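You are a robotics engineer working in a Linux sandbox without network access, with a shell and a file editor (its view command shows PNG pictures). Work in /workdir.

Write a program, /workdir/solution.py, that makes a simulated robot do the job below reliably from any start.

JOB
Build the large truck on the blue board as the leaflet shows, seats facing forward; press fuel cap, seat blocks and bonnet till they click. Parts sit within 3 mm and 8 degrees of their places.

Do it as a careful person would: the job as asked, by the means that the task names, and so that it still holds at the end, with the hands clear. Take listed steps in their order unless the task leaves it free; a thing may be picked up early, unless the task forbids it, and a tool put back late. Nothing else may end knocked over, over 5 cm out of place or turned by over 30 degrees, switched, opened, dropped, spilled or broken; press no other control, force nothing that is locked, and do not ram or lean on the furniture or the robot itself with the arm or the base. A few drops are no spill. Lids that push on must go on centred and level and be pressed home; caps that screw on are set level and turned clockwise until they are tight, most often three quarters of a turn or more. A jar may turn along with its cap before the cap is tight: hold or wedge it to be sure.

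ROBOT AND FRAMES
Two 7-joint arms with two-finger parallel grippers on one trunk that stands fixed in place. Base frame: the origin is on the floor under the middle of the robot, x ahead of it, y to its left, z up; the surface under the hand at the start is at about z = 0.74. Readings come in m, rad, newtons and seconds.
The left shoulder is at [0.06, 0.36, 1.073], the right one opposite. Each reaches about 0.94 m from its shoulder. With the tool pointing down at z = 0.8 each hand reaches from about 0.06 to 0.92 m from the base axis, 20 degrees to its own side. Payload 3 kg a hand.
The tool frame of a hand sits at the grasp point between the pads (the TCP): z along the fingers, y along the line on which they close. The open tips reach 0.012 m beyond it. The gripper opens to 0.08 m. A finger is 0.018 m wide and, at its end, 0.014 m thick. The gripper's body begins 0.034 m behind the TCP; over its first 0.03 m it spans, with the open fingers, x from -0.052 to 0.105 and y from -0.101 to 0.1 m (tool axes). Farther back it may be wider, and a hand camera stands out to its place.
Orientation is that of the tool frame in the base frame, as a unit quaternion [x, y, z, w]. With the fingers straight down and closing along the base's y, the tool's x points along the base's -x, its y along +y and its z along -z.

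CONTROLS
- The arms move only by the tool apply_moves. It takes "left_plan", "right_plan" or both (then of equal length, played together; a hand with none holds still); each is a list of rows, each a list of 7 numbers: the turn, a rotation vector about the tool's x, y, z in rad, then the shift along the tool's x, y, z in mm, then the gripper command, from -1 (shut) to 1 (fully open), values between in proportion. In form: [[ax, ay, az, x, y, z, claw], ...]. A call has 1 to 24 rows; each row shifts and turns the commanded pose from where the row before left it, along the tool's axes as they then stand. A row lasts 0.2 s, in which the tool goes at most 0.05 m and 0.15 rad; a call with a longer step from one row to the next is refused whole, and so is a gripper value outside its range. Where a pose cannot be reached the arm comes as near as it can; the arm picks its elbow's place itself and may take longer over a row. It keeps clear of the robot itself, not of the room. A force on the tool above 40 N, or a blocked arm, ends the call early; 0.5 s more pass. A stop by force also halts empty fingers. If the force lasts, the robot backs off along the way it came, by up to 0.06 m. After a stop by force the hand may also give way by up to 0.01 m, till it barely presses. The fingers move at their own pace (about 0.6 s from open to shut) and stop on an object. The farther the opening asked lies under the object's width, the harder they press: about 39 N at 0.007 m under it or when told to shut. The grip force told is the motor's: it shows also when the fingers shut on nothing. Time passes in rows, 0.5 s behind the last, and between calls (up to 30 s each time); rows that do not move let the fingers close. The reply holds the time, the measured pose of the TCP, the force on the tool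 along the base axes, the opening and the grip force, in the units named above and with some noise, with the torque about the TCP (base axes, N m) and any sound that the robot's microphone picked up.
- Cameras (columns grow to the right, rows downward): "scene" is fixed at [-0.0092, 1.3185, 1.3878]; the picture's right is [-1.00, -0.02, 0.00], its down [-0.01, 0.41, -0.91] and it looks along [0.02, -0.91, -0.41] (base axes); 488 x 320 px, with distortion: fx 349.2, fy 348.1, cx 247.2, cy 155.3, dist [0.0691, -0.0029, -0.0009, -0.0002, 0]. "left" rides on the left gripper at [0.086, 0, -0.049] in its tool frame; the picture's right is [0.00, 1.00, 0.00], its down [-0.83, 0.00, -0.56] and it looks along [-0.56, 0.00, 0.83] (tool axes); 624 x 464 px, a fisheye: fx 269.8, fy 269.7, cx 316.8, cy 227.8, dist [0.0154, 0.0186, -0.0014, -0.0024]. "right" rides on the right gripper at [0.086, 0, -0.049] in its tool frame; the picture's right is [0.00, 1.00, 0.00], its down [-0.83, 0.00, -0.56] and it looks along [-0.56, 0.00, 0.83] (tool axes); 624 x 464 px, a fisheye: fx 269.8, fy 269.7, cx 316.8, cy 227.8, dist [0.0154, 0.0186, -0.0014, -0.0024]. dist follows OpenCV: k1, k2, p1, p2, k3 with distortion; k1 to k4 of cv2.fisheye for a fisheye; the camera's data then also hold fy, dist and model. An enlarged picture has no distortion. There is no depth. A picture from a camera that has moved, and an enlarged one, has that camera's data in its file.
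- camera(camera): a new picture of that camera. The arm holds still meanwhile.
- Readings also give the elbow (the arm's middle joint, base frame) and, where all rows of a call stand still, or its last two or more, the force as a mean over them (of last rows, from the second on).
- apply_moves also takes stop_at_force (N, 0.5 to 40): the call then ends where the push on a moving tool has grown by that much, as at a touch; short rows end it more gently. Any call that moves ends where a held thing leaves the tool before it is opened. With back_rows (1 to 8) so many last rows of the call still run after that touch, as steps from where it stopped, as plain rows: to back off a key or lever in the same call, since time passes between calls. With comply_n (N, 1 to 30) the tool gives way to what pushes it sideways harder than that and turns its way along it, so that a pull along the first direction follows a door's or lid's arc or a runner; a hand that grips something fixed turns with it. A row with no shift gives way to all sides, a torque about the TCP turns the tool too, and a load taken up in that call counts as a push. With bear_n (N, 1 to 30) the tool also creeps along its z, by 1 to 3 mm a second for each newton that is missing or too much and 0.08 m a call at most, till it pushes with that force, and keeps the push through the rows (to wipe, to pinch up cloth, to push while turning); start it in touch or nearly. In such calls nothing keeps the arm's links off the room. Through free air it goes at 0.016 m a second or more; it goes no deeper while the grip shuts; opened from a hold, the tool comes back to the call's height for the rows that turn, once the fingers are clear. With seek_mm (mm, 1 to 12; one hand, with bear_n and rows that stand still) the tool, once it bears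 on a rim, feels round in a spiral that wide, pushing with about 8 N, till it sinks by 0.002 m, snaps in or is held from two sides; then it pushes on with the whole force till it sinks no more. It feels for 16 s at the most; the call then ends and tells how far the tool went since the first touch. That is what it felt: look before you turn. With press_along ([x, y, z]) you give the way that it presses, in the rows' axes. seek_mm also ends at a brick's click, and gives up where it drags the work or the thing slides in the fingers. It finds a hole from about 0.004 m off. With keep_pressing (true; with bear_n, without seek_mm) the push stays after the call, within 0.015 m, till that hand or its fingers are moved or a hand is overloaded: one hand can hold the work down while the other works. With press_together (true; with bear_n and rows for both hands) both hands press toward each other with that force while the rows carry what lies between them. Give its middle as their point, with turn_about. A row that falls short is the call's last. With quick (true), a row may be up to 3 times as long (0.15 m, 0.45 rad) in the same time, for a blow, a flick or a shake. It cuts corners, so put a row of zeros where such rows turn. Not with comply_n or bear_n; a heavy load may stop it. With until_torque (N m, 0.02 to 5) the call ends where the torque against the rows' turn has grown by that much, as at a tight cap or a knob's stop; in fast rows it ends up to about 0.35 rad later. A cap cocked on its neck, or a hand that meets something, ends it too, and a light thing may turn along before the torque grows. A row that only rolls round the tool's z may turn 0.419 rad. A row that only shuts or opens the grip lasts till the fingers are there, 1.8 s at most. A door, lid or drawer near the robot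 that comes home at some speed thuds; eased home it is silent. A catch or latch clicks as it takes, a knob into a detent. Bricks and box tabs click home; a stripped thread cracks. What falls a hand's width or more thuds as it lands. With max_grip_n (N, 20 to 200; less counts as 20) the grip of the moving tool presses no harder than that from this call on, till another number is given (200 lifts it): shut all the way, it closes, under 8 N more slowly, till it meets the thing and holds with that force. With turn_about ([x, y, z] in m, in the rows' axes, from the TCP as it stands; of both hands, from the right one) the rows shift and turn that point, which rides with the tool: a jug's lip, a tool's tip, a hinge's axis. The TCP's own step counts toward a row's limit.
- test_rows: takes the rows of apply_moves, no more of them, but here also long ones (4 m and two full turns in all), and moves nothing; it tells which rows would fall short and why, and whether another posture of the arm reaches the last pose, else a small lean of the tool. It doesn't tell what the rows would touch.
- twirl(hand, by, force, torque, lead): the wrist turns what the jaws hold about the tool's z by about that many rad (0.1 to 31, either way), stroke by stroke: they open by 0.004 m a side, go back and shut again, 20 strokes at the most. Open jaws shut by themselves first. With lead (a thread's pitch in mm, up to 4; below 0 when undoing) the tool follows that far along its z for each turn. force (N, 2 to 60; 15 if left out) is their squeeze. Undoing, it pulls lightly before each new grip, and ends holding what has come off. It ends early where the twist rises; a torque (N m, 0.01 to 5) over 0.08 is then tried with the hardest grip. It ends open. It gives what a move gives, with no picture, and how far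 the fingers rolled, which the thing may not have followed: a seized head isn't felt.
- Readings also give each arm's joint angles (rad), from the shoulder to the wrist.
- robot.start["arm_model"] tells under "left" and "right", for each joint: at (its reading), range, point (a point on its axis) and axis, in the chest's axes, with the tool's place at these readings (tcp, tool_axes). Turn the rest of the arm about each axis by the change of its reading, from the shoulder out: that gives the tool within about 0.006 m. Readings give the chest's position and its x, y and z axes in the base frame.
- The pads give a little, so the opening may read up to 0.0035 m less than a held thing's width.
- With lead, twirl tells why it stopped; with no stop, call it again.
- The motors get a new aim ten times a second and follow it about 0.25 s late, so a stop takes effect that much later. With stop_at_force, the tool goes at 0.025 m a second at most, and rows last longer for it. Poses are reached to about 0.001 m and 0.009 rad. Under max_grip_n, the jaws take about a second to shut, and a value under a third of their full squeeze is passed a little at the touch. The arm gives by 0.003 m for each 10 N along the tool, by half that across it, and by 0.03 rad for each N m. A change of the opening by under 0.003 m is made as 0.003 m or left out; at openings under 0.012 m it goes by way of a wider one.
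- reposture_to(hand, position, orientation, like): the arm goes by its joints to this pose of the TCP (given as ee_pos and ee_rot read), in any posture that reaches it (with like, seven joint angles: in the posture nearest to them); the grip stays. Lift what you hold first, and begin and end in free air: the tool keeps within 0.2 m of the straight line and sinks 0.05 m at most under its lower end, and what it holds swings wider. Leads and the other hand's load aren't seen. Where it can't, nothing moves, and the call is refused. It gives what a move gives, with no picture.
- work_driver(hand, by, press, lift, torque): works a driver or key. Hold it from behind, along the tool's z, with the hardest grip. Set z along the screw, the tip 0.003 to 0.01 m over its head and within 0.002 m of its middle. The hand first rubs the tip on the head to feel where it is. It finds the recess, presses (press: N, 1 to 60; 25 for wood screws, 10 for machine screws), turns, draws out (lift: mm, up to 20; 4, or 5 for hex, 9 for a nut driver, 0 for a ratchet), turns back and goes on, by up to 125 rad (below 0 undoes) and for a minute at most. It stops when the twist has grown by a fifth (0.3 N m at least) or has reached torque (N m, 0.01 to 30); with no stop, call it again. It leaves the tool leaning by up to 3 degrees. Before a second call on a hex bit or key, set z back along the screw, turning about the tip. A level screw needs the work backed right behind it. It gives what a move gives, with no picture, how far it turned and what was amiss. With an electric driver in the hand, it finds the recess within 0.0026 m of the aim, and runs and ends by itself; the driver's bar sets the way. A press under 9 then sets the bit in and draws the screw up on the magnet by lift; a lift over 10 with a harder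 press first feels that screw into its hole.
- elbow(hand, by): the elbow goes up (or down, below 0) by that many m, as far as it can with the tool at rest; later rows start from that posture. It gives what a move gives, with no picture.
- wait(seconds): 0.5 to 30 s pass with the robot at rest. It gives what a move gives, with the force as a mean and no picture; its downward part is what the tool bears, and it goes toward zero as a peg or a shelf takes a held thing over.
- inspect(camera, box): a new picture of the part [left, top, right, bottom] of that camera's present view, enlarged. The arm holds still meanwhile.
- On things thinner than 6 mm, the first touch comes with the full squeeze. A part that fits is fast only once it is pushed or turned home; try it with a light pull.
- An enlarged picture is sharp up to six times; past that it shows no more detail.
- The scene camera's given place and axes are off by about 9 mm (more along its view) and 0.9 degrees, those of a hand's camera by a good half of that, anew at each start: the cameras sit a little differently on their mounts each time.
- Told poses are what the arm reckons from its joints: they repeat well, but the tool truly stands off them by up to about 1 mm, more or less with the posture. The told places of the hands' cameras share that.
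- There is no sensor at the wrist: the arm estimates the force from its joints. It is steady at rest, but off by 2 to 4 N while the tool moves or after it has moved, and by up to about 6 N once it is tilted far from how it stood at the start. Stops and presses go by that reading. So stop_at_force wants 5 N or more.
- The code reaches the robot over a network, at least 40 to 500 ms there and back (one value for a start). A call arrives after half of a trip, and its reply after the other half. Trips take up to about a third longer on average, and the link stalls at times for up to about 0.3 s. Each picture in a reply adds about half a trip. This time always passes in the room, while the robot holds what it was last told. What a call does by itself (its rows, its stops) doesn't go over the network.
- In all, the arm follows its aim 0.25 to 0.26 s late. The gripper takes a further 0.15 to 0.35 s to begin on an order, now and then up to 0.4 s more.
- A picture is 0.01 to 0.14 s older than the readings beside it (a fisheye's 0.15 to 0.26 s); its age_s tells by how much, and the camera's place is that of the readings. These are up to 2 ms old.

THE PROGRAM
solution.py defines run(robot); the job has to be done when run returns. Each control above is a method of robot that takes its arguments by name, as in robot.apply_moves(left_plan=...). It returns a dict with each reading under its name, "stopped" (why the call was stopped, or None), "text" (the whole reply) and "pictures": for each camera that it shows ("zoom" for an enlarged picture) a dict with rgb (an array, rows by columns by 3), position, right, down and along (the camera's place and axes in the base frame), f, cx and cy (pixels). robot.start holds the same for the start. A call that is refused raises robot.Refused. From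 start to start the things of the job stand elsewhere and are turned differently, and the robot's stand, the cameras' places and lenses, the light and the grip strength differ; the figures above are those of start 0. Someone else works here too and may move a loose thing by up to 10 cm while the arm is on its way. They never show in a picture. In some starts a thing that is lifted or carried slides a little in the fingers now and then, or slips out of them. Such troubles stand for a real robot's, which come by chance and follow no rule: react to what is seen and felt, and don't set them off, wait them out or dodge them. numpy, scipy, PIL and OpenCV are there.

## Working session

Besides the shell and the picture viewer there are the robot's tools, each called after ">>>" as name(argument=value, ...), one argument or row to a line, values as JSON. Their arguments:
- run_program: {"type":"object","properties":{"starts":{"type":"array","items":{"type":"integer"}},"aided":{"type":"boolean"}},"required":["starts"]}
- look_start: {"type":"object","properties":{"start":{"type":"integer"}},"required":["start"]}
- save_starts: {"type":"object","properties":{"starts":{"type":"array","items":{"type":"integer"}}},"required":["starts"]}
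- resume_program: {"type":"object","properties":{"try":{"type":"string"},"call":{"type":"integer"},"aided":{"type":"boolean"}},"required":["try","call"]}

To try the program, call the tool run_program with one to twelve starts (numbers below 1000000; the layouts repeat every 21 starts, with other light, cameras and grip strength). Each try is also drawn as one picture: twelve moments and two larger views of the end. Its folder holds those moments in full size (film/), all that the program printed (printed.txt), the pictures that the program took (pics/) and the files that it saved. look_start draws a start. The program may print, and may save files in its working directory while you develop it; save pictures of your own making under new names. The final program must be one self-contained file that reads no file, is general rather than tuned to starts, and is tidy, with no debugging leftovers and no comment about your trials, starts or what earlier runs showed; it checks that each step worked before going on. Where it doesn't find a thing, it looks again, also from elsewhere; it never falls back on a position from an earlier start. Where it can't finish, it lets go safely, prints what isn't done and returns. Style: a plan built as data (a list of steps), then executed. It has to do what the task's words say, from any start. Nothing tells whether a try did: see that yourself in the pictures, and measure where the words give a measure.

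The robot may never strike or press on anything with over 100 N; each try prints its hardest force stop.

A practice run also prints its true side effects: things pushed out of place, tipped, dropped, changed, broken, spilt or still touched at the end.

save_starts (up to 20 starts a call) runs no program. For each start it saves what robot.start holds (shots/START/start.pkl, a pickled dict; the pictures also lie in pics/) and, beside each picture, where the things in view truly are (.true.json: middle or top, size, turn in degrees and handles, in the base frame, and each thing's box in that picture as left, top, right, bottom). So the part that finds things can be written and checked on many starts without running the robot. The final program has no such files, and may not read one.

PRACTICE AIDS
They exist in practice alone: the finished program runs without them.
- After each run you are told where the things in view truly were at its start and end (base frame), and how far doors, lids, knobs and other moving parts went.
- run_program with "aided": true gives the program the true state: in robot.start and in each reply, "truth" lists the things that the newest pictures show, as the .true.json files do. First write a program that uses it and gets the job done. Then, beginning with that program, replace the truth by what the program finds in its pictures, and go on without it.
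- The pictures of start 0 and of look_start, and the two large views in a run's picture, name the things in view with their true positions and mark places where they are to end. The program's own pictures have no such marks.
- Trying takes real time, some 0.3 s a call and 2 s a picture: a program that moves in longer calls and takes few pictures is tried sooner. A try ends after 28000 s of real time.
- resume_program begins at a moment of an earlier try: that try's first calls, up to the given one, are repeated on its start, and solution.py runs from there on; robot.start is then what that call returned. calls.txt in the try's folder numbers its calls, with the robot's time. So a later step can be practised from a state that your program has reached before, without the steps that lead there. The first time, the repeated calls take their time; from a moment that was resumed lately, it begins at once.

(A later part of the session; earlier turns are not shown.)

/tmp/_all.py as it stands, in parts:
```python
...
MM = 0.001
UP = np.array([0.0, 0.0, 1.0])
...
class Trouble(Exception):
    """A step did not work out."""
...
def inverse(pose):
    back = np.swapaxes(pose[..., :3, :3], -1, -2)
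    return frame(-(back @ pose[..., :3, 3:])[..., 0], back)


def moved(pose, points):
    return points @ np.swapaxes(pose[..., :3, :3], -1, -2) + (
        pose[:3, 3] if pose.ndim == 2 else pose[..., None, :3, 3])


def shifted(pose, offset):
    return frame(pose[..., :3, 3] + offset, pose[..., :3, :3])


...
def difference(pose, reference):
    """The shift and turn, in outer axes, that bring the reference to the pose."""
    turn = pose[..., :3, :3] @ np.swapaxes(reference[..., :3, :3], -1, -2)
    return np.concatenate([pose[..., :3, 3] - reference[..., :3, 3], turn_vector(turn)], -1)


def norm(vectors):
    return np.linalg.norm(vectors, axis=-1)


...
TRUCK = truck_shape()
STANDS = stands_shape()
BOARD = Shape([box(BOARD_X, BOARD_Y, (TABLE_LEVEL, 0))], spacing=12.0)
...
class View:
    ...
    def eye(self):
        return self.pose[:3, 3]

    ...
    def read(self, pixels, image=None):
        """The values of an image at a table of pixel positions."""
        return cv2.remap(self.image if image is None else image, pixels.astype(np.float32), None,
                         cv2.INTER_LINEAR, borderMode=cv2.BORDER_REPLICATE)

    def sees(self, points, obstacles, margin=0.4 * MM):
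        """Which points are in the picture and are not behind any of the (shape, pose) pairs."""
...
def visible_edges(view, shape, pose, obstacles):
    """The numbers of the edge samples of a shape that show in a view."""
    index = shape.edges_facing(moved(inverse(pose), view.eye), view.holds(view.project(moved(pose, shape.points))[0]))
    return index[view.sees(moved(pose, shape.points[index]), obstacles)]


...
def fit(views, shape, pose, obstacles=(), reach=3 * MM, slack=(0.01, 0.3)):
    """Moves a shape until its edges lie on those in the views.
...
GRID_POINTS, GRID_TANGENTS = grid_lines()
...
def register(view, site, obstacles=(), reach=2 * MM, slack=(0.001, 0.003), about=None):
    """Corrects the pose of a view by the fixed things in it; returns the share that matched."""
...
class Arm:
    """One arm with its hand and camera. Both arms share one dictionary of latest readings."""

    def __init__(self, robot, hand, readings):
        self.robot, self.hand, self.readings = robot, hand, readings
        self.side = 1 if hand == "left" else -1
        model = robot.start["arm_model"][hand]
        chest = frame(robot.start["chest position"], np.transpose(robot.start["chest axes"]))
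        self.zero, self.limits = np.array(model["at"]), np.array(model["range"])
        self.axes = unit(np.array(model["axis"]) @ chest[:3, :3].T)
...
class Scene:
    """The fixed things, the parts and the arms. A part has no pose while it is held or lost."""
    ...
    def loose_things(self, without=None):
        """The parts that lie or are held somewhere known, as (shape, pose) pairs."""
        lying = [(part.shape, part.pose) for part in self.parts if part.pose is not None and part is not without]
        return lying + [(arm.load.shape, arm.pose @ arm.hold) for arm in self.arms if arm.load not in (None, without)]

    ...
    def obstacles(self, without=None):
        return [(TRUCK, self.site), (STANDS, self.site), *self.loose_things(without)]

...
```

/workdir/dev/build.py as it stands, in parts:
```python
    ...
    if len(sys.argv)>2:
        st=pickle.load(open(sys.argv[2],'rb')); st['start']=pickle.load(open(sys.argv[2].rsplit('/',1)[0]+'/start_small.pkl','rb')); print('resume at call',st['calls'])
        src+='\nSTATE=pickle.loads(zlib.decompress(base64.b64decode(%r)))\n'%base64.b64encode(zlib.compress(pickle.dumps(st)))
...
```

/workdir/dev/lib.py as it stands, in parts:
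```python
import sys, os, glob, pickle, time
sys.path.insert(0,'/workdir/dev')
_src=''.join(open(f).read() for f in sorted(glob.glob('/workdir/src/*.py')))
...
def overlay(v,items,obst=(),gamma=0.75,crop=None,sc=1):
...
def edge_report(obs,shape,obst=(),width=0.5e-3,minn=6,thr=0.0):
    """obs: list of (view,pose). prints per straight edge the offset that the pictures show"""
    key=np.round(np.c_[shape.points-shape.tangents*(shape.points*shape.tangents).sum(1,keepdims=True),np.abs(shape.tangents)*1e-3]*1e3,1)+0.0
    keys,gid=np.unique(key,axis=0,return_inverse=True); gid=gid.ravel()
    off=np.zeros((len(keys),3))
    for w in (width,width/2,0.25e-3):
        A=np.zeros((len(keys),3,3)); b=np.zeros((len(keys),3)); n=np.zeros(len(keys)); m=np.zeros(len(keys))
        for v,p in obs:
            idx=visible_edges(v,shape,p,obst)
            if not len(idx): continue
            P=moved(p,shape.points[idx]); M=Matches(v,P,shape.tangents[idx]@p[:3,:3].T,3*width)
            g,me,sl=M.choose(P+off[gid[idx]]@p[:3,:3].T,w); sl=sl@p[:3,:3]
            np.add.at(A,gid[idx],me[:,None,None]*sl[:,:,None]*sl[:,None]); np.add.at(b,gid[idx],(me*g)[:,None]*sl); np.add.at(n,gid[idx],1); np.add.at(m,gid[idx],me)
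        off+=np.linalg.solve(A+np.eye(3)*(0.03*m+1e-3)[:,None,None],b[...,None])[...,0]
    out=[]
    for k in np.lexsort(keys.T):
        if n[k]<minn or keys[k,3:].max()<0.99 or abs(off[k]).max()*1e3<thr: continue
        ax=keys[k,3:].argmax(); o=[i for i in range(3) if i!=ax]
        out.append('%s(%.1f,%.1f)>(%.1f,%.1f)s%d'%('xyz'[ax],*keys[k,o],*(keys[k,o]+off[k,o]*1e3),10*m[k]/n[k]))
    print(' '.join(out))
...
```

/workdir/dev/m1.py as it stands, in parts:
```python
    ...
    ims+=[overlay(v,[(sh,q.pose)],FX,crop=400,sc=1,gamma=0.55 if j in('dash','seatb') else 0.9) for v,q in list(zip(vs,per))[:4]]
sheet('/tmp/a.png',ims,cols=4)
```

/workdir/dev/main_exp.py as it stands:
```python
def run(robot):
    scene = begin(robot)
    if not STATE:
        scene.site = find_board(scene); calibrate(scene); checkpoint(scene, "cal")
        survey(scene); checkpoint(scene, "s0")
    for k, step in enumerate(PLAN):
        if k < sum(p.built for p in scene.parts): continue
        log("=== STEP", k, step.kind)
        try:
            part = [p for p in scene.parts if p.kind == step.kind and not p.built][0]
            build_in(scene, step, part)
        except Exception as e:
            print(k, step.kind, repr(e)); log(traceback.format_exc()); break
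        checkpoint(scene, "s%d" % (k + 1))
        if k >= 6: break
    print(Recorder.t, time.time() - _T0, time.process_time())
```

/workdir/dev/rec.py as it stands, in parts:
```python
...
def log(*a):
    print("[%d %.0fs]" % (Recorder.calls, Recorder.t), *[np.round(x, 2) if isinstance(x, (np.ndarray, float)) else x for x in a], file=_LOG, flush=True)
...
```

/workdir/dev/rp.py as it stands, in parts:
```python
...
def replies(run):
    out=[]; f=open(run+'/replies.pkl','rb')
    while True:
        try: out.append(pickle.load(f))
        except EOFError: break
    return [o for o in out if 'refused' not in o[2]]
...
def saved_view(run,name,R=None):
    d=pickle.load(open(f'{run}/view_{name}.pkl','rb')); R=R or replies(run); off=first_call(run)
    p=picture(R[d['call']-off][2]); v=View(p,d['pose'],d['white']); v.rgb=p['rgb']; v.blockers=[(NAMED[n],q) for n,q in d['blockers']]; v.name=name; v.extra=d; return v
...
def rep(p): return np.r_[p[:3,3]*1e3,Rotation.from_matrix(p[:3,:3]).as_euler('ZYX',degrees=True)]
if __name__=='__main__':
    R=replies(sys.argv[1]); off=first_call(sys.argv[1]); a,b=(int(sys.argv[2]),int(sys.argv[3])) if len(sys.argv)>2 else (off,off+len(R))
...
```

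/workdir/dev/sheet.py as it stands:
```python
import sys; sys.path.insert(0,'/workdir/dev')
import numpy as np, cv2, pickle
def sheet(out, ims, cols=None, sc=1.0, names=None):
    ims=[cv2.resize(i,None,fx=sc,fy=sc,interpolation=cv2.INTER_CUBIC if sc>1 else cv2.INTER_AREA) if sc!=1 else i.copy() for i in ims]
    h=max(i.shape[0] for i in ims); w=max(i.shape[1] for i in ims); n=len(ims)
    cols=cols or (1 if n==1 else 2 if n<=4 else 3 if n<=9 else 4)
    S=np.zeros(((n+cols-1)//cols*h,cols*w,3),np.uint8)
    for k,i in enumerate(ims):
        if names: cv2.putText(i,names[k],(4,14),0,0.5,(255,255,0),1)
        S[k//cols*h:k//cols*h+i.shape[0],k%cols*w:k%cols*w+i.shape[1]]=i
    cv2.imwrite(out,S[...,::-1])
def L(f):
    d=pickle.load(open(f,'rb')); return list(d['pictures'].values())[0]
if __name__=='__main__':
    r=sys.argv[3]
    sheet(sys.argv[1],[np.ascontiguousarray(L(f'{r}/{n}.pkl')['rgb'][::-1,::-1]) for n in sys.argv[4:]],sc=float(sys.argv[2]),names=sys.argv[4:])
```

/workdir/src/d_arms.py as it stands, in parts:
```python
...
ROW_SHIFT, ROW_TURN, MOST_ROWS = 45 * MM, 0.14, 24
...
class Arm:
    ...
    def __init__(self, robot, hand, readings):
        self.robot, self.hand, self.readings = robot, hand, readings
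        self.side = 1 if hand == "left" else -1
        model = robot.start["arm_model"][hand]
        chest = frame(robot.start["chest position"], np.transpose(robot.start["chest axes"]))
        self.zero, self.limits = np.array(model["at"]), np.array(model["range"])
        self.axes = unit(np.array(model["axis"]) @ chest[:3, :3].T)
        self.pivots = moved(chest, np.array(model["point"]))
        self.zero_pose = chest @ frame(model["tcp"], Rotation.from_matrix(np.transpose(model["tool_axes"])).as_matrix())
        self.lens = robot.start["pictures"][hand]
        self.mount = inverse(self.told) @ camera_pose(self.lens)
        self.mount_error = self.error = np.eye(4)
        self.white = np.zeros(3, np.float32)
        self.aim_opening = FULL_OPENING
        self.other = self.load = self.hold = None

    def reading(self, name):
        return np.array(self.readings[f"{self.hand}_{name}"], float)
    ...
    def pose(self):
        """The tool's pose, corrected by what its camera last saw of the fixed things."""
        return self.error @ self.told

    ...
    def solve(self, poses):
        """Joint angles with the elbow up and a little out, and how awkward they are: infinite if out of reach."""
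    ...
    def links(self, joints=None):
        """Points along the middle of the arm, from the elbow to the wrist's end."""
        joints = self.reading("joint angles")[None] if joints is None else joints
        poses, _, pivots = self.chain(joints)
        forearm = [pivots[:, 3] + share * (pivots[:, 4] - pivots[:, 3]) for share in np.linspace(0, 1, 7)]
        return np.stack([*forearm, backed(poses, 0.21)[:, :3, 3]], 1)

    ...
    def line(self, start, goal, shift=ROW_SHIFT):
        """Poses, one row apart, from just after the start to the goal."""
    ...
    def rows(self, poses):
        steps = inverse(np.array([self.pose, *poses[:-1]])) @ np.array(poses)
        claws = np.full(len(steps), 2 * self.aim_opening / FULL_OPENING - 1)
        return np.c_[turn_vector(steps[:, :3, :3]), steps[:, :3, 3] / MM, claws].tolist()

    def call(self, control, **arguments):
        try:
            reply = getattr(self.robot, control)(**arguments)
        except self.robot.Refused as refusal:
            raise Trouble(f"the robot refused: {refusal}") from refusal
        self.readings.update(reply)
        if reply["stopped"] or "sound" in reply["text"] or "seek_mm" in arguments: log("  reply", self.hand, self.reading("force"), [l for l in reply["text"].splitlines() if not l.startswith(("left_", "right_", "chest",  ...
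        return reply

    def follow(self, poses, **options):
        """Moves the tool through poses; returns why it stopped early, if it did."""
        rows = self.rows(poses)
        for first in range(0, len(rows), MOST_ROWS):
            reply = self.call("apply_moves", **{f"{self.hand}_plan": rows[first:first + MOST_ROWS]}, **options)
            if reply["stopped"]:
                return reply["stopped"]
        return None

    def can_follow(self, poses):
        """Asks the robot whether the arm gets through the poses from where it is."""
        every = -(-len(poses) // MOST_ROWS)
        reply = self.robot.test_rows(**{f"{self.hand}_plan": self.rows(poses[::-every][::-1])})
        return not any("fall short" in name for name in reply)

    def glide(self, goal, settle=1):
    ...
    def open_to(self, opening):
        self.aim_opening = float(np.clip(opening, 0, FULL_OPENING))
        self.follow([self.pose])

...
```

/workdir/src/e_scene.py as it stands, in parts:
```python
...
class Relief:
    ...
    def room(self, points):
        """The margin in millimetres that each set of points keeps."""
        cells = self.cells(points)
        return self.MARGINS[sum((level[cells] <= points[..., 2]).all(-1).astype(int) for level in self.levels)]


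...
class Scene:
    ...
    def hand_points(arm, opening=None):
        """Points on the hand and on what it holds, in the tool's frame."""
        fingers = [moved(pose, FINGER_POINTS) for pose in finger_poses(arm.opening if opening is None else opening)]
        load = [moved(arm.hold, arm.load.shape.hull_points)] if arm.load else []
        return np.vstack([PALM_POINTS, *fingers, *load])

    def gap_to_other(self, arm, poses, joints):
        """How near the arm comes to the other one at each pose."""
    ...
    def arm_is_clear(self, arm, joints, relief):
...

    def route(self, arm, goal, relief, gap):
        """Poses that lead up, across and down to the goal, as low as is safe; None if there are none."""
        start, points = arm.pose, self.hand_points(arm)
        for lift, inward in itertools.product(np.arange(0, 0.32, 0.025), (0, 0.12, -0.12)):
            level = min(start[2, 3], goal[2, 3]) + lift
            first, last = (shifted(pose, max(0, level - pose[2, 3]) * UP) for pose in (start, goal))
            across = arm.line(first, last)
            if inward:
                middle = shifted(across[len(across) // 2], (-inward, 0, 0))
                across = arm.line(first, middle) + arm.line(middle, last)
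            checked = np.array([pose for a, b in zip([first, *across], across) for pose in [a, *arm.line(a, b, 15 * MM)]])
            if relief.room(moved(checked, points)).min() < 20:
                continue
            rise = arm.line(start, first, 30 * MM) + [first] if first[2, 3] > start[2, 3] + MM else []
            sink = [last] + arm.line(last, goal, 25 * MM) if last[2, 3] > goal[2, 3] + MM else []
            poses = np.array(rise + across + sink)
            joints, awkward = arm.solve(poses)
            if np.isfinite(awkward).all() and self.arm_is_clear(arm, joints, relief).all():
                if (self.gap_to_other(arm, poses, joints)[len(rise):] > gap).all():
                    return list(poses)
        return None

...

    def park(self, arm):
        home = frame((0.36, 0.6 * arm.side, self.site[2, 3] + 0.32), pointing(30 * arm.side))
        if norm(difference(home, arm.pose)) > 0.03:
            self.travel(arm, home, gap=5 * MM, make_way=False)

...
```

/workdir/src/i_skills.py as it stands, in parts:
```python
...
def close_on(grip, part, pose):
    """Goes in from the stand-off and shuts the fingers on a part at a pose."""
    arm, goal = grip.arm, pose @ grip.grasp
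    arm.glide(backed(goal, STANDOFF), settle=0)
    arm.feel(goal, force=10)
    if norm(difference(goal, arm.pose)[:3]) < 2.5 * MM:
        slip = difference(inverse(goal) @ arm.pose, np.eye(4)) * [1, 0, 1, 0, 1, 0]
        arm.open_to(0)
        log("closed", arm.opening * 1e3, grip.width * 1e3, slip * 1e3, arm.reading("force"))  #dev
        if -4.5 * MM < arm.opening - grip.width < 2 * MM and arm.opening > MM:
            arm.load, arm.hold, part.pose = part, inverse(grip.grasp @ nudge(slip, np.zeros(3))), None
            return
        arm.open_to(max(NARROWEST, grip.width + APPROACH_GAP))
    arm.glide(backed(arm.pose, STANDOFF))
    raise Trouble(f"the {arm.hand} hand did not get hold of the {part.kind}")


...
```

```bash
cd /workdir && python3 - <<'E'
def sub(f,a,b,n=1):
    s=open(f).read(); assert s.count(a)>=1,(f,a); open(f,'w').write(s.replace(a,b) if n==0 else s.replace(a,b,n))
sub('src/d_arms.py','''        rows = self.rows(poses)
        for first in range(0, len(rows), MOST_ROWS):
            reply = self.call("apply_moves", **{f"{self.hand}_plan": rows[first:first + MOST_ROWS]}, **options)
            if reply["stopped"]:
                return reply["stopped"]
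        return None

    def can_follow(self, poses):
        """Asks the robot whether the arm gets through the poses from where it is."""
        every = -(-len(poses) // MOST_ROWS)
        reply = self.robot.test_rows(**{f"{self.hand}_plan": self.rows(poses[::-every][::-1])})
        return not any("fall short" in name for name in reply)
''','''        rows = self.rows(poses)
        for first in range(0, len(rows), MOST_ROWS):
            reply = self.call("apply_moves", **{f"{self.hand}_plan": rows[first:first + MOST_ROWS]}, **options)
            self.heard += [reply["heard"]] if reply.get("heard") else []
            if reply["stopped"]:
                return reply["stopped"]
        return None

    def is_at(self, goal, distance):
        miss = difference(goal, self.pose)
        return norm(miss[:3]) < distance and norm(miss[3:]) < 10 * distance
''')
sub('src/d_arms.py','''        self.other = self.load = self.hold = None
''','''        self.other = self.load = self.hold = None
        self.heard = []
''')
sub('src/d_arms.py','''"sound" in reply["text"]''','''"heard" in reply or any("reach" in k for k in reply)''')
sub('src/d_arms.py','''[l for l in reply["text"]''','''[l[:130] for l in reply["text"]''')
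s=open('src/e_scene.py').read()
i=s.index('    def route('); j=s.index('    def park(')
s=s[:i]+'''    def route(self, arm, goal, gap):
        """Poses that lead up and across to a place over the goal, as low as is safe; None if there are none."""
        start, points, relief = arm.pose, self.hand_points(arm), self.relief()
        for lift, inward in itertools.product(np.arange(0, 0.32, 0.025), (0, 0.12, -0.12)):
            level = min(start[2, 3], goal[2, 3]) + lift
            first, last = (shifted(pose, max(0, level - pose[2, 3]) * UP) for pose in (start, goal))
            across = arm.line(first, last)
            if inward:
                middle = shifted(across[len(across) // 2], (-inward, 0, 0))
                across = arm.line(first, middle) + arm.line(middle, last)
            checked = np.array([pose for a, b in zip([first, *across], across) for pose in [a, *arm.line(a, b, 15 * MM)]])
            if relief.room(moved(checked, points)).min() < 20:
                continue
            rise = arm.line(start, first, 30 * MM) + [first] if first[2, 3] > start[2, 3] + MM else []
            poses = np.array(rise + across + arm.line(last, goal, 25 * MM))
            joints, awkward = arm.solve(poses)
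            if np.isfinite(awkward).all() and self.arm_is_clear(arm, joints, relief).all():
                if (self.gap_to_other(arm, poses, joints)[len(rise):] > gap).all():
                    return rise + across + [last]
        return None

    def travel(self, arm, goal, gap=25 * MM, make_way=True):
        """Takes the tool to a pose in free air; the other arm makes way if it has to."""
        poses = self.route(arm, goal, gap)
        if poses is not None:
            stopped = arm.follow(poses)
            if not stopped and arm.is_at(poses[-1], 12 * MM):
                sag = arm.links(arm.solve(poses[-1][None])[0])[0, 0, 2] - arm.links()[0, 0, 2]
                if sag > 0.06:
                    arm.call("elbow", hand=arm.hand, by=float(sag))
                if not arm.is_at(goal, 2 * MM):
                    stopped = arm.follow([poses[-1], *arm.line(poses[-1], goal, 20 * MM), goal])
            if stopped:
                raise Trouble(f"the {arm.hand} hand was stopped: {stopped}")
            if arm.is_at(goal, 4 * MM):
                return
        if not make_way or arm.other.load:
            raise Trouble(f"the {arm.hand} hand has no clear way")
        self.park(arm.other)
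        self.travel(arm, goal, gap, make_way=False)

'''+s[j:]
s=s.replace("        if norm(difference(home, arm.pose)) > 0.03:\n","        if not arm.is_at(home, 0.02):\n")
open('src/e_scene.py','w').write(s)
sub('src/i_skills.py','''        slip = difference(inverse(goal) @ arm.pose, np.eye(4)) * [1, 0, 1, 0, 1, 0]
        arm.open_to(0)
''','''        arm.open_to(0)
        slip = difference(inverse(goal) @ arm.pose, np.eye(4)) * [1, 0, 1, 0, 1, 0]
''')
sub('src/i_skills.py',"if norm(difference(goal, arm.pose)[:3]) < 2.5 * MM:","if arm.is_at(goal, 2.5 * MM):")
sub('dev/main_exp.py',"if k >= 6: break","pass")
E
python3 dev/build.py dev/main_exp.py runs/012_start1/cp_s1.pkl
```

```text
resume at call 77
1810 lines
```

>>> resume_program(
  try="012_start1",
  call=77,
)

```text
start 1: the program ran to its end; ended at 1199 s after 512 calls; force stops 1, the hardest at 40 N; side effects: lorry roof broken; picture: runs/013_start1/film.png
truly, at the start (base frame, m): black dashboard middle [0.435, 0.29, 0.772], turned 149.0 degrees; green truck seat middle [0.239, 0.246, 0.755], turned 161.0 degrees; green truck seat middle [0.618, 0.166, 0.755], turned -174.0 degrees; green truck seat middle [0.234, 0.193, 0.755], turned 167.0 degrees; green truck seat middle [0.411, -0.135, 0.765], turned -12.0 degrees; grey engine block middle [0.588, -0.098, 0.754], turned -20.0 degrees; truck windscreen middle [0.355, 0.446, 0.774], turned -90.0 degrees; cab back panel middle [0.355, 0.359, 0.774], turned -90.0 degrees; cab door panel middle [0.55, 0.42, 0.781], turned -90.0 degrees; cab door panel middle [0.55, 0.31, 0.781], turned -90.0 degrees; cab door panel middle [0.485, 0.42, 0.781], turned -90.0 degrees; cab door panel middle [0.485, 0.31, 0.781], turned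 -90.0 degrees; cab roof middle [0.333, -0.298, 0.756], turned -22.0 degrees; large spare tyre middle [0.485, -0.332, 0.755], turned -173.0 degrees; red fuel cap middle [0.267, 0.028, 0.752], turned -163.0 degrees; slotted seat block middle [0.583, 0.082, 0.754], turned 88.0 degrees
truly, at the end (base frame, m): black dashboard middle [0.463, 0.02, 0.804], turned -90.0 degrees; green truck seat middle [0.435, 0.054, 0.813], turned -91.0 degrees; green truck seat middle [0.491, 0.102, 0.813], turned -88.0 degrees; green truck seat middle [0.492, 0.054, 0.813], turned -92.0 degrees; green truck seat middle [0.435, 0.103, 0.813], turned -91.0 degrees; grey engine block middle [0.463, -0.041, 0.8], turned 90.0 degrees; truck windscreen middle [0.463, 0.003, 0.822], turned -90.0 degrees; cab back panel middle [0.463, 0.126, 0.831], turned -90.0 degrees; cab door panel middle [0.406, 0.093, 0.813], turned -90.0 degrees; cab door panel middle [0.406, 0.036, 0.813], turned -90.0 degrees; cab door panel middle [0.614, -0.033, 0.747], turned -96.0 degrees; cab door panel middle [0.619, 0.12, 0.745], turned 169.0 degrees; cab roof middle [5.647, -7.5, -59.989], turned -90.0 degrees; large spare tyre middle [0.485, -0.332, 0.755], turned -173.0 degrees; red fuel cap middle [0.413, 0.153, 0.818], turned 44.0 degrees; slotted seat block middle [0.492, 0.102, 0.786], turned 90.0 degrees
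solution.py:1805: UserWarning: Gimbal lock detected. Setting third angle to zero since it is not possible to uniquely determine all angles.
  build_in(scene, step, part)
18 roof Trouble('the left hand was stopped: stopped in row 4 (left hand): the held thing left the tool; the commanded pose is now the measured one')
1198.6 1248.2595369815826 97.953567687
```

```bash
cd /workdir && grep -E "STEP|move|closed|pass|line up|height|CHECK|reply" runs/013_start1/log.txt | sed -E 's/\[ +/[/g; s/ +/ /g; s/stopped in row ([0-9]+) \((left|right) hand\): the force on the tool changed.*/touch/' | cut -c1-170 | head -120
```

```text
[77 0s] === STEP 1 seat block
[81 197s] move 8.77 [('left', 30, array([3., 0., 28., -180., 15., -180.]))]
[90 222s] closed 28.6 30.02 [0.22 -0. 0.26 0. 1.55 -0. ] [0.3 -0.1 -0.7]
[94 227s] line up 0.55 [0.26 -0.29 -0.12 -14.07 -4.44 1.21]
[96 230s] reply left [0.6 -0.2 -0.3] ["touch
[96 230s] height [0.68 0.19 1.64 3.13 -1.66 0.88] [0.6 -0.2 -0.3]
[97 232s] reply left [0.7 1.6 0.7] ['heard: snap', "touch
[97 232s] height [0.61 0.4 0.11 -4.07 -2.88 2.45] [0.7 1.6 0.7]
[97 232s] height [0.61 0.4 0.11 -4.07 -2.88 2.45] [0.7 1.6 0.7]
[100 235s] CHECK seat block 0.43 34 [0.02 0.33 0.35 -5.38 -1.29 1.07]
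[101 236s] === STEP 2 seat block
[106 247s] move 2.02 [('right', 30, array([-4., 0., 23., -180., 0., -180.]))]
[112 257s] closed 29.1 30.02 [0.02 -0. 0.06 0. -4.44 0. ] [-0.5 -0.3 2.3]
[117 269s] line up 1.32 [1.11 0.28 -0.56 8.9 -1.27 -1.82]
[119 272s] reply right [-0.5 0.5 3.2] ["touch
[119 272s] height [-0.06 -0.48 1.52 1.84 0.15 -0.39] [-0.5 0.5 3.2]
[120 274s] reply right [-0.3 -0.2 2.4] ['heard: snap', "touch
[120 274s] height [0.4 -0.72 0.53 4.67 -2.68 1.02] [-0.3 -0.2 2.4]
[120 274s] height [0.4 -0.72 0.53 4.67 -2.68 1.02] [-0.3 -0.2 2.4]
[123 277s] CHECK seat block 0.68 132 [0.03 -0.14 0.19 4.17 -2.28 -1.57]
[124 278s] === STEP 3 seat block
[129 288s] move 3.28 [('left', 30, array([-13., 0., 24., 0., -15., 180.]))]
[139 313s] closed 29.1 30.02 [0.13 -0. -0.92 0. 0.44 0. ] [0.2 -0.2 0. ]
[143 319s] line up 0.76 [0.33 -0.43 0.13 -13.96 -12.85 -3.56]
[145 322s] reply left [-0.2 -1.7 0.8] ["touch
[145 322s] height [0.56 -0.1 1.35 3.25 6. 4.68] [-0.2 -1.7 0.8]
[146 323s] reply left [0.6 0. 0.5] ['heard: snap', "touch
[146 323s] height [1. -0.62 -0.32 -9.74 2.17 1.33] [0.6 0. 0.5]
[146 323s] height [1. -0.62 -0.32 -9.74 2.17 1.33] [0.6 0. 0.5]
[149 326s] CHECK seat block 0.72 141 [0. -0.34 -0.84 -8.65 -10.51 6.7 ]
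[150 328s] === STEP 4 seat block
[155 337s] move 3.5 [('left', 30, array([12., 0., 21., -180., 0., -180.]))]
[161 346s] closed 29.4 30.02 [-0.26 -0. -0.21 0. 1.19 -0. ] [1.4 -0.4 -0.2]
[165 354s] line up 1.83 [-0.81 -0.8 -1.15 -17.24 -0.63 2.23]
[167 355s] line up 0.95 [-0.92 -0.03 0.02 -0.52 -1.03 0.92]
[169 358s] reply left [1.9 0.3 -0.4] ["touch
[169 358s] height [-0.17 -0.21 2.64 0.9 0.36 3.76] [1.9 0.3 -0.4]
[170 367s] reply left [0.6 0.2 -0.9] ['the left tool went since the first touch: [-0.0029, -0.0006, -0.0033]', 'stopped in row 2 (left hand): it sank and bears again, or 
[170 367s] height [-3.19 -0.12 -1.11 67.37 -4.35 27.76] [0.6 0.2 -0.9]
[170 367s] height [-3.19 -0.12 -1.11 67.37 -4.35 27.76] [0.6 0.2 -0.9]
[171 368s] reply left [1. -1.3 -0.5] ["touch
[171 368s] height [-3.09 -0.32 -1.61 67.37 -4.35 27.76] [1. -1.3 -0.5]
[171 368s] height [-3.09 -0.32 -1.61 67.37 -4.35 27.76] [1. -1.3 -0.5]
[174 371s] CHECK seat block 0.53 134 [-3.41 1.11 -0.45 168.45 -6.45 28.97]
[175 373s] === STEP 5 dashboard
[180 381s] move 5.23 [('right', 16, array([-1., 0., 48., 90., 0., 180.]))]
[183 390s] reply left [1.2 0.2 -1. ] ['left hand out of reach, approached as far as the arm can: row 1']
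[189 402s] closed 15.1 16.02 [-0.23 0. 0.15 -0. 5.34 -0. ] [-0.4 -0.7 1.9]
[193 410s] line up 3.3 [2.58 -0.47 0.07 -0.3 11.68 -1.13]
[195 411s] line up 0.79 [0.11 0.12 0.05 -4.11 8.2 -0.98]
[197 416s] reply right [-0.6 -1.1 1.4] ["touch
[197 416s] height [0.68 -1.17 4.95 -2.13 0.2 -0.97] [-0.6 -1.1 1.4]
[198 425s] reply right [0.3 -0.7 1.3] ['the right tool went since the first touch: [0.0, 0.0003, -0.0037]', 'stopped in row 2 (right hand): it sank and bears again, or is
[198 425s] height [-0.01 -1.51 0.88 -26.07 18.24 -5.1 ] [0.3 -0.7 1.3]
[198 425s] height [-0.01 -1.51 0.88 -26.07 18.24 -5.1 ] [0.3 -0.7 1.3]
[201 428s] CHECK dashboard 0.45 312 [0.77 -0.14 0.15 -0.87 -6.99 -2.73]
[201 428s] === STEP 6 seat
[208 445s] move 4.8 [('left', 32, array([7., 0., 4., -0., 75., 180.])), ('right', 32, array([-12., 0., 32., 0., -15., 180.]))]
[216 465s] closed 32.0 32.02 [0.35 0. 0.45 0. 5.99 0. ] [1.4 -0.9 -0.8]
[221 477s] reply right [0.9 0. 0.6] ['right hand out of reach, approached as far as the arm can: row 1']
[228 492s] pass 0.34 368 [0.24 0.68 -0.71 -2.22 -2.35 6.17]
[231 497s] closed 32.0 32.02 [-0.22 -0. 0.73 0. 1.43 0. ] [-0.3 0.4 3.5]
[240 518s] line up 3.29 [1.07 1.57 -0.68 -30.66 -6.39 2.91]
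[242 520s] line up 2.69 [1.7 -0.17 1.81 -4.95 2.83 2.55]
[244 521s] line up 3.28 [-0.91 1.63 -1.7 45.01 -1.68 -2.37]
[246 525s] reply right [-0.4 -1.5 2.4] ["touch
[246 525s] height [-0.9 0.96 -1.66 -0.58 -0.89 3.35] [-0.4 -1.5 2.4]
[249 528s] CHECK seat 0.35 386 [0.05 0.46 -1.12 8.67 -2.08 2.46]
[250 530s] === STEP 7 seat
[255 538s] move 5.03 [('right', 8, array([18., -5., 4., -105., 0., 90.])), ('left', 32, array([-12., 0., 33., -180., 0., -180.]))]
[262 551s] closed 8.3 8.02 [-0.13 -0. -0.02 0. -2.15 -0. ] [0.6 0.6 3.3]
[269 565s] pass 0.44 316 [2.23 -0.03 -0.85 -5.07 -13.72 -2.34]
[272 570s] closed 31.2 32.02 [-0.16 0. -0.5 -0. 0.41 -0. ] [1.4 -1.7 0.1]
[280 585s] line up 2.65 [-1.52 -1.08 -0.69 -44.67 -6.9 6.62]
[282 587s] line up 0.46 [0.12 0.38 -0.06 4.94 5.29 -1.09]
[284 590s] reply left [1.8 -0.6 1. ] ["touch
[284 590s] height [0.14 -0.71 8.94 -3.57 -3.22 1.58] [1.8 -0.6 1. ]
[285 596s] reply left [1.4 -0.7 1. ] ['the left tool went since the first touch: [-0.0022, -0.0003, -0.0098]', 'stopped in row 2 (left hand): it sank and bears again, or 
[285 596s] height [-2.24 -1.37 -0.68 -17.74 -5.88 -4.09] [1.4 -0.7 1. ]
[285 596s] height [-2.24 -1.37 -0.68 -17.74 -5.88 -4.09] [1.4 -0.7 1. ]
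[288 599s] CHECK seat 0.37 259 [-2.61 -2.47 -0.21 -57.2 3.26 -16.79]
[289 601s] === STEP 8 seat
[294 608s] move 5.09 [('right', 8, array([17., -0., 4., 90., 0., -90.])), ('left', 32, array([-12., 0., 33., -180., 0., -180.]))]
[302 630s] closed 8.3 8.02 [-0.36 -0. -0.36 -0. -0.59 0. ] [-0.2 0. 2. ]
[310 647s] pass 0.38 316 [0.35 -1.21 -0.73 -8.41 7.04 -4.6 ]
[313 652s] closed 31.2 32.02 [0.62 0. 0.41 0. -0.52 0. ] [1.3 -0.5 -1. ]
[322 671s] line up 2.52 [-0.36 -1.9 -0.53 -29.88 0.47 8.16]
[324 672s] line up 0.91 [0.09 -0.27 0.56 -13.68 0.08 4.45]
[326 675s] reply left [0.3 -0.2 -1.3] ["touch
[326 675s] height [0.07 0.04 8.99 -0.97 1.53 -1.21] [0.3 -0.2 -1.3]
[327 684s] reply left [1.3 -0.4 -0.1] ['the left tool went since the first touch: [-0.0029, -0.0016, -0.0097]', 'stopped in row 2 (left hand): it sank and bears again, or
[327 684s] height [-2.61 -2.56 -0.29 -30.68 -2.55 -1.22] [1.3 -0.4 -0.1]
[327 684s] height [-2.61 -2.56 -0.29 -30.68 -2.55 -1.22] [1.3 -0.4 -0.1]
[330 687s] CHECK seat 0.37 307 [-2.8 -2.61 -0.42 -46.65 2.69 -6.71]
[331 689s] === STEP 9 seat
[336 696s] move 5.23 [('right', 32, array([7., 0., 3., 180., 90., 0.])), ('left', 7, array([-12., 0., 33., -90., -0., -180.]))]
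[345 718s] closed 32.0 32.02 [0.09 -0. -0.65 -0. -2.78 -0. ] [0.4 -0.4 2.3]
[352 732s] pass 0.42 304 [0.12 -0.68 0.34 -5.42 -15.62 19.22]
[355 737s] closed 6.2 7.02 [0.42 0. 0.41 -0. -6.03 0. ] [1.6 -3.1 -0.3]
[360 747s] reply right [1.5 -0.6 0.5] ['right hand out of reach, approached as far as the arm can: row 1']
[363 752s] line up 1.0 [0.12 0.63 0.19 -6.74 -2.93 -2.19]
[365 755s] reply left [0.8 -1.2 -0.1] ["touch
[365 755s] height [-0.24 -0.22 7.3 1.26 -0.92 -2.19] [0.8 -1.2 -0.1]
[366 760s] reply left [0.5 -0.2 -0.1] ['the left tool went since the first touch: [-0.0007, -0.0005, -0.007]', 'heard: snap', 'stopped in row 2 (left hand): it sank and b
[366 760s] height [-0.37 -1.06 0.46 -2.71 -18.92 -4.25] [0.5 -0.2 -0.1]
[366 760s] height [-0.37 -1.06 0.46 -2.71 -18.92 -4.25] [0.5 -0.2 -0.1]
[369 763s] CHECK seat 0.44 339 [-0.82 -0.44 -0.01 -6.62 -27.24 -3.45]
[370 765s] === STEP 10 engine
[375 774s] move 7.99 [('right', 32, array([0., 0., 26., 0., 0., 180.]))]
[383 795s] closed 32.8 32.02 [-0.29 0. 0.69 0. 3.06 -0. ] [-0.1 -0.1 1.4]
[388 804s] line up 2.29 [1.28 1.81 -0.04 2.35 2.79 2.41]
[390 805s] line up 1.71 [-1.36 0.15 -0.21 -4.55 -0.83 -12.22]
[392 807s] line up 0.6 [0.29 0.28 -0.38 3.86 0.58 -2.47]
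[394 810s] reply right [0.5 0.4 2. ] ["touch
[394 810s] height [0.51 0.12 7.21 -6.02 -0.85 6.04] [0.5 0.4 2. ]
[395 816s] reply right [0.1 -0.7 1.7] ['the right tool went since the first touch: [-0.0027, -0.0005, -0.0051]', 'stopped in row 2 (right hand): it sank and bears again, 
[395 816s] height [-2.21 -0.03 1.82 -0.39 -3.69 -12.35] [0.1 -0.7 1.7]
[395 816s] height [-2.21 -0.03 1.82 -0.39 -3.69 -12.35] [0.1 -0.7 1.7]
[398 819s] CHECK engine 0.42 374 [0.08 0.11 2.16 3.85 -0.97 -9.43]
[398 819s] === STEP 11 bonnet
```

View /workdir/runs/013_start1/film.png

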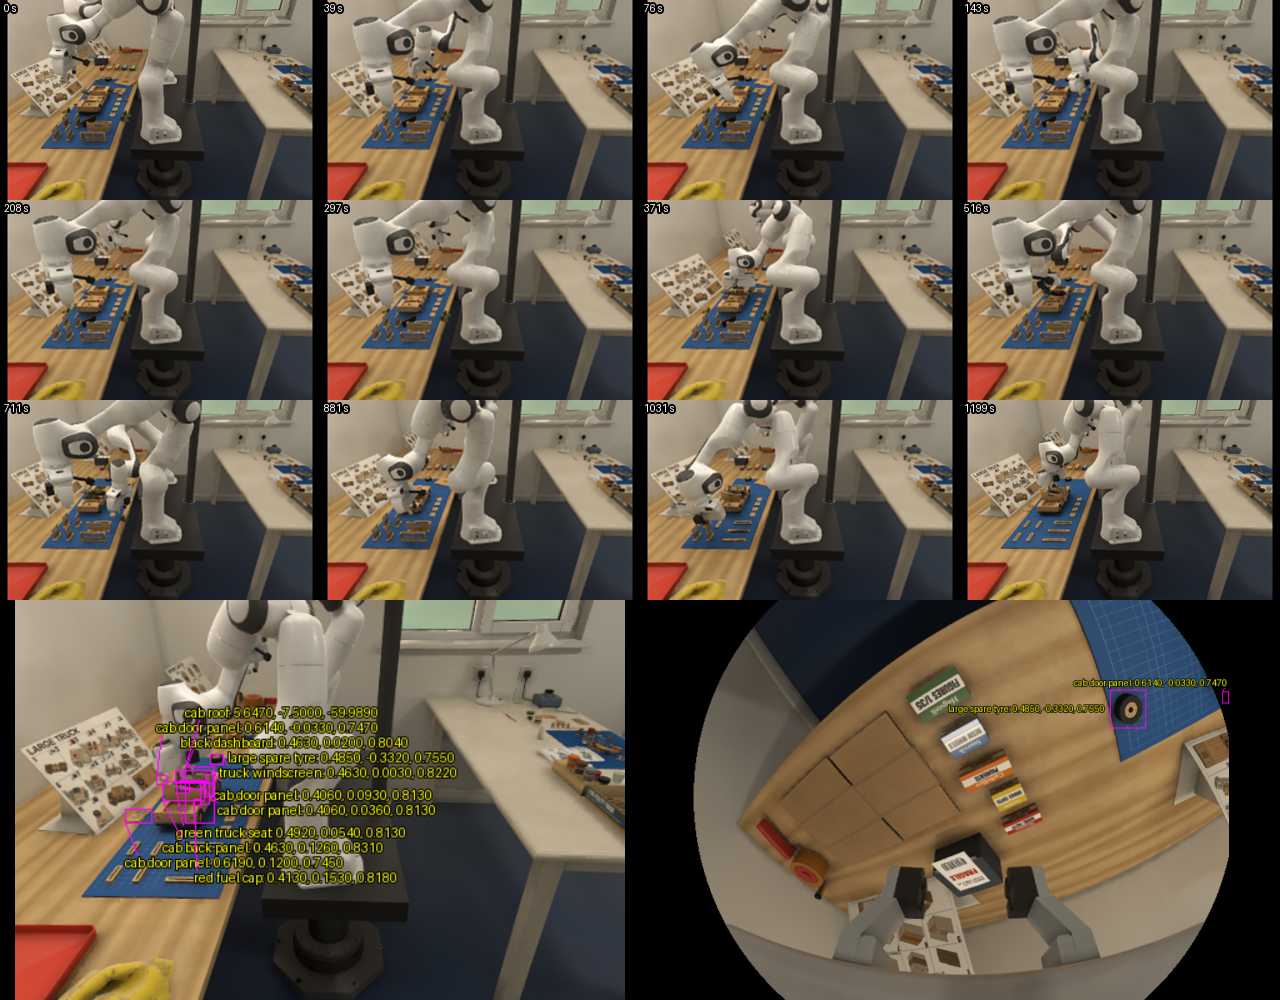

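```bash
cd /workdir && cat > dev/lg.sh <<'E'
#!/bin/bash
# lg.sh RUN from-regex to-regex [grep pattern]
sed -n "/$2/,/$3/p" runs/$1/log.txt | grep -E "${4:-STEP|move|closed|pass|line up|height|CHECK|reply|rouble}" | sed -E 's/\[ +/[/g; s/ +/ /g; s/ [0-9]+s\]/]/; s/"?stopped in row ([0-9]+) \((left|right) hand\): the force on the tool changed.*/touch/; s/the (left|right) tool went since the first touch/went/; s/stopped in row [0-9]+ \((left|right) hand\)//; s/\. / /g; s/(\.[0-9])[0-9]([] ])/\1\2/g' | uniq | cut -c1-150
E
chmod +x dev/lg.sh; sed -i 's/s\/(\\.\[0-9\])\[0-9\](\[\] \])\/\\1\\2\/g//' dev/lg.sh; dev/lg.sh 013_start1 "STEP 11" "Traceback" "STEP|move|line up|height|CHECK|reply" | grep -v "touch$"; python3 dev/rp.py runs/013_start1 510 512 -t | cut -c1-330
```

```text
[398] === STEP 11 bonnet
[402] move 1.88 [('left', 40, array([-0., 0., 23., -90., -0., -180.]))]
[414] line up 1.7 [-0.52 0.46 -1.24 1.35 -6.45 2.73]
[416] line up 1.08 [-0.13 0.58 -0.13 2.59 -12.65 5.26]
[418] height [0.78 -0.52 6.37 2.51 -8.67 -2.75] [0.8 0 0.9]
[419] reply left [0.6 -0.8 0.3] ['went: [-0.0033, -0.0004, -0.0014]', 'stops so far: 1, the hardest at 40 N', ': the force on the tool passed its limi
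[419] height [-2.51 -1.5 5.06 0.29 -0.72 -26.74] [0.6 -0.8 0.3]
[420] reply left [-3.8 6.2 24.9] ['heard: snap', 'stops so far: 1, the hardest at 40 N']
[420] height [-2.61 -1.29 0.46 4.39 3.3 -16.79] [-3.8 6.2 24.9]
[422] height [-2.56 -1.29 0.46 4.39 1.3 -16.78] [1.2 -3 4.1]
[425] CHECK bonnet 0.3 443 [-2.23 -1.98 0.29 15.39 -17.8 -15.12]
[425] === STEP 12 back panel
[430] move 1.75 [('left', 4, array([-0., -1., 51., -90., -30., -180.]))]
[441] line up 3.74 [0.32 2.49 1.34 -14.12 -8.52 -2.8 ]
[443] line up 2.17 [-1.01 -0.58 0.8 -2.87 15.42 4.12]
[445] line up 2.05 [0.68 -0.51 -0.76 -1.99 11.72 -0.47]
[447] height [-0.06 -0.5 17.16 -1.5 -2.84 1.46] [1.1 -1.3 -1.6]
[448] reply left [1.2 -1.7 -0.2] ['went: [-0.0051, -0.0009, -0.0096]', 'stops so far: 1, the hardest at 40 N', ': it sank and bears again, or is held 
[448] height [1.71 -1.75 8.35 -11.74 -131.89 -6.37] [1.2 -1.7 -0.2]
[451] CHECK back panel 0.67 190 [3.29 -1.9 8.52 -22.98 -153.73 -8.74]
[451] === STEP 13 windscreen
[455] move 1.53 [('left', 4, array([-0., 2., 55., -90., -30., -180.]))]
[466] line up 3.23 [1.5 1.73 -0.34 -12.22 2.34 -4.82]
[468] line up 1.36 [-0.36 0.74 -0.78 3.86 6.64 -3.19]
[470] height [0.36 -0.26 16.81 -2.87 2.75 2.68] [0.6 -0.8 -0.1]
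[471] reply left [0.3 -1.2 0.5] ['went: [-0.0022, -0.0004, -0.0181]', 'stops so far: 1, the hardest at 40 N', ': it sank and bears again, or is held f
[471] height [-2.16 -1.79 -1.79 -23.91 4.85 -14.56] [0.3 -1.2 0.5]
[474] CHECK windscreen 0.79 138 [-3.41 -1.98 -0.9 -14.35 6.09 -10.99]
[475] === STEP 14 door
[479] move 0.7 [('left', 4, array([0., 0., 64., -180., 0., -180.]))]
[490] line up 1.89 [0.08 -0.58 0.68 12.45 -8.32 5.11]
[492] line up 1.13 [0.58 0.75 -0.4 5.42 -10.23 2.58]
[494] height [-0.04 0.13 29.61 -1.61 2.52 2.54] [1.4 -0.5 -0.5]
[495] reply left [3.2 2.7 7 ] ['went: [-0.0012, -0.0012, -0.0025]', 'stops so far: 1, the hardest at 40 N']
[495] height [-0.51 -0.63 26.9 7.46 -8.24 63.39] [3.2 2.7 7 ]
[496] height [-1.27 -0.66 27.51 -2.64 -4.15 43.65] [2.7 -1.7 1.5]
[499] CHECK door 0.45 89 [-2.16 -0.6 27.45 -0.12 -1.45 -7.15]
[499] === STEP 15 door
[503] move 0.86 [('left', 4, array([3., 0., 70., 0., -15., 180.]))]
[514] line up 2.14 [-1.63 -0.58 0.41 -13.62 -1.38 14.41]
[516] line up 1.18 [0.71 0.6 -0.49 10.38 -0.89 -0.92]
[518] height [-1.4 1.52 28.12 9.01 3.7 -3.17] [0.4 0.9 0.9]
[519] reply left [-0.5 1.3 6.5] ['went: [0.0028, -0.0005, -0.0019]', 'stops so far: 1, the hardest at 40 N']
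[519] height [1.31 0.58 25.92 6.3 7.89 51.61] [-0.5 1.3 6.5]
[520] height [1.01 1 26.12 6.26 3.4 42.45] [-1.1 0.1 2.1]
[523] CHECK door 0.75 84 [0.3 0.89 26.28 12.53 19.95 31.9 ]
[523] === STEP 16 door
[527] move 0.55 [('left', 4, array([0., -0., 59., -180., 0., -180.]))]
[538] line up 1.74 [1.15 0.37 0.82 -10.56 -9.25 5.62]
[540] line up 1.72 [-1.07 1.04 -0.57 13.47 7.26 2.75]
[542] line up 1.03 [0.22 -0.08 0.37 7.35 1.53 -10.96]
[544] height [0.48 -0.74 29.27 -9.62 1.63 4.6 ] [1.4 -0.3 0.2]
[545] reply left [0.9 0.2 -0.6] ['went: [-0.0018, 0.0003, -0.0302]', 'stops so far: 1, the hardest at 40 N', ': it sank and bears again, or is held fr
[545] height [-1.53 -0.4 -1.33 -2.55 2.99 -3.9 ] [0.9 0.2 -0.6]
[548] CHECK door 0.61 50 [-1.52 -0.38 -1.17 -4.64 5.12 -7.76]
[549] === STEP 17 door
[554] move 0.37 [('left', 4, array([0., 0., 64., -180., 0., -180.]))]
[565] line up 2.03 [0.83 1.3 0.98 0.2 -1.65 14.27]
[567] line up 0.66 [-0.3 0.22 -0.13 8.56 -1.3 0.11]
[569] height [0.18 -0.48 28.57 1.51 0.16 0.12] [1.4 -0.7 -1.3]
[570] reply left [0.2 0.2 2.6] ['went: [-0.0018, 0.0009, -0.0302]', 'stops so far: 1, the hardest at 40 N', ': it sank and bears again, or is held fro
[570] height [-1.86 -0.28 -1.71 -4.11 5.88 4.34] [0.2 0.2 2.6]
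[573] CHECK door 0.49 75 [-3.09 -0.31 -0.9 -2.42 18.47 8.12]
[574] === STEP 18 roof
[578] move 3.04 [('left', 40, array([-0., 0., 23., 60., 0., 180.]))]
[589] reply left [0.9 0.7 -2.1] ['heard: crash', 'stops so far: 1, the hardest at 40 N', ': the held thing left the tool; the commanded pose is now th
510 apply_m l t1037.5 n3 p[483.8 417.3 850.7] lean14.5 yaw89.3 F[ 1. -1. -1.] o3.4  stops so far:1, the hardest at 40 N  left joints allow a turn about the tool's z of:[4.538, -1.571]
   left joints allow a turn about the tool's z of: [4.538, -1.571] | stops so far: 1, the hardest at 40 N
511 apply_m l t1043.2 n24 p[508.7 149.8 950.1] lean6.2 yaw-36.9 F[ 0. -0. -1.] o3.4  stops so far:1, the hardest at 40 N  left joints allow a turn about the tool's z of:[3.491, -2.967]
   left joints allow a turn about the tool's z of: [3.491, -2.967] | stops so far: 1, the hardest at 40 N
512 apply_m l t1045.7 n9 p[519.5  38.  949.5] lean15.1 yaw-90.2 F[ 1.  0. -2.] o3.4  stops so far:1, the hardest at 40 N  left joints allow a turn about the tool's z of:[2.793, -3.665]
   left joints allow a turn about the tool's z of: [2.793, -3.665] | stops so far: 1, the hardest at 40 N
```

```bash
cd /workdir && export OMP_NUM_THREADS=1 OPENBLAS_NUM_THREADS=1 && cat >> dev/rp.py <<'E'
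E
cat > dev/rv.py <<'E'
from rp import *
def scene_at(run,v):
    s=int(run.rsplit('start',1)[1]); st=pickle.load(open(run+'/start_small.pkl','rb'))
    class Rb: start=dict(st,pictures={k:dict(p,rgb=np.zeros(p['rgb'],np.uint8)) for k,p in st['pictures'].items()})
    sc=Scene(Rb); d=v.extra['state']; sc.site,sc.leaflet=d['site'],d['leaflet']; sc.truck=d.get('truck',d['site']); sc.arms[0].readings.update(d['readings'])
    for p,q in zip(sc.parts,d['parts']): p.__dict__.update(q)
    for a,q in zip(sc.arms,d['arms']): a.__dict__.update(q); a.load=None if q['load'] is None else sc.parts[q['load']]
    return sc
def view_calls(run): return sorted(int(os.path.basename(f)[5:-4]) for f in glob.glob(run+'/view_[0-9]*.pkl'))
if __name__=='__main__':
    # rv.py RUN [-n] call... : overlays of what the program believed
    run='runs/'+sys.argv[1]; R=replies(run); C=view_calls(run); ims=[]; names=[]
    for c in [a for a in sys.argv[2:] if a[0]!='-']:
        c=min(C,key=lambda k:abs(k-int(c))); v=saved_view(run,c,R); sc=scene_at(run,v)
        ims.append(overlay(v,[] if '-n' in sys.argv else sc.obstacles())); names.append(str(c))
    sheet('/tmp/a.png',ims,names=names,sc=1 if len(ims)<3 else 0.7 if len(ims)<7 else 0.5)
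E
cat > /tmp/a.py <<'E'
import sys; sys.path.insert(0,'/workdir/dev')
from rv import *
import lib
run='runs/013_start1'; R=replies(run); TRUCK.colour='wood'
for c in view_calls(run):
    v=saved_view(run,c,R); sc=scene_at(run,v)
    if len(visible_edges(v,TRUCK,sc.site,sc.loose_things()))<250: continue
    n=v.sees(moved(sc.site,GRID_POINTS),sc.obstacles(),2*MM).sum()
    if n<70: continue
    lib.FIXTURES=(STANDS,BOARD); s=register(v,sc.site,sc.loose_things(),3*MM)
    f=fit([v],TRUCK,sc.site,sc.loose_things(),5*MM,np.diag(np.array([.005,.005,1e-4,1e-4,1e-4,.05])**-2))
    print(c,(difference(f.pose,sc.site)*1e3)[[0,1,5]].round(1),end=' ')
E
python3 /tmp/a.py; echo; python3 dev/rp.py runs/013_start1 585 589 | sed 's/ *left joints allow.*\]//; s/stops so far:1, the hardest at 40 N//' | cut -c1-200; dev/lg.sh 013_start1 "STEP 18" Traceback "closed|refit|joint"
```

```text
81 [ -3.3   1.2 -21.8] 177 [-4.3  1.  -2. ] 240 [-2.4 -0.  -3.6] 242 [-2.1 -0.1 -4. ] 244 [-2.2  0.1 -4.2] 330 [-2.4  0.2 -5.3] 352 [-1.3  0.4  2.8] 414 [-3.  -0.1 -0.4] 416 [-2.8 -0.1 -1.3] 425 [ -1.4  -2.2 -10.9] 441 [-1.9 -0.5 -9. ] 443 [-1.9 -0.5 -9.4] 445 [-1.9 -0.5 -8.9] 466 [ -1.7  -1.4 -10.9] 468 [ -1.8  -1.3 -10.8] 477 [-1.5 -2.3 -7.2] 490 [ -2.   -1.7 -11.1] 492 [ -2.   -1.7 -12. ] 514 [-1.9 -0.2 -0.4] 516 [-1.8 -0.3 -1. ] 540 [-1.7 -0.  -2.2] 551 [ -3.9  -1.2 -12.2] 
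585 apply_m l t1190.1 n9 p[ 331.2 -299.8  769.4] lean0.3 yaw-141.9 F[ 1. -2. -1.] o47.1 stop_at_force=10 
586 apply_m l t1191.9 n1 p[ 331.3 -299.5  769.3] lean0.3 yaw-141.9 F[ 1. -1. -1.] o38.5  
587 apply_m l t1193.0 n2 p[ 332.  -298.7  789.2] lean0.3 yaw-141.9 F[ 0. -1. -2.] o38.5  
588 apply_m l t1197.2 n16 p[461.9  64.5 914.5] lean0.2 yaw150.3 F[ 0. -0. -2.] o38.5  
589 apply_m l t1198.6 n4 p[463.5  65.1 879.8] lean0.5 yaw149.7 F[ 1.  1. -2.] o10.1  stopped in row 4 (left hand):the held thing left the tool; the commanded pose is now the measured one  heard:crash 
[576] refit roof 0.37 [0.16 -0.43 0.12 5.1 6.1 0.07]
[578] refit roof 0.36 [-0.28 0.22 -0.17 -9.17 -10.95 2.16]
[578] joint 0.35 [-0.12 0.13 -0.11 -1.28 -0.09 -0.08] [363.22 -131.84 0.53 68.03 0.23 -0.12]
[583] refit roof 0.43 [-0.21 -0.34 0.08 -3.33 -0.23 -2.31]
[583] joint 0.36 [-0.01 -0.05 0.05 -0.61 0.25 -0.13] [363.26 -131.85 0.58 68.03 0.23 -0.15]
[586] closed 38.5 40.02 [-0.49 0 0.08 0 3.86 -0 ] [1.2 -1.2 -0.9]
```

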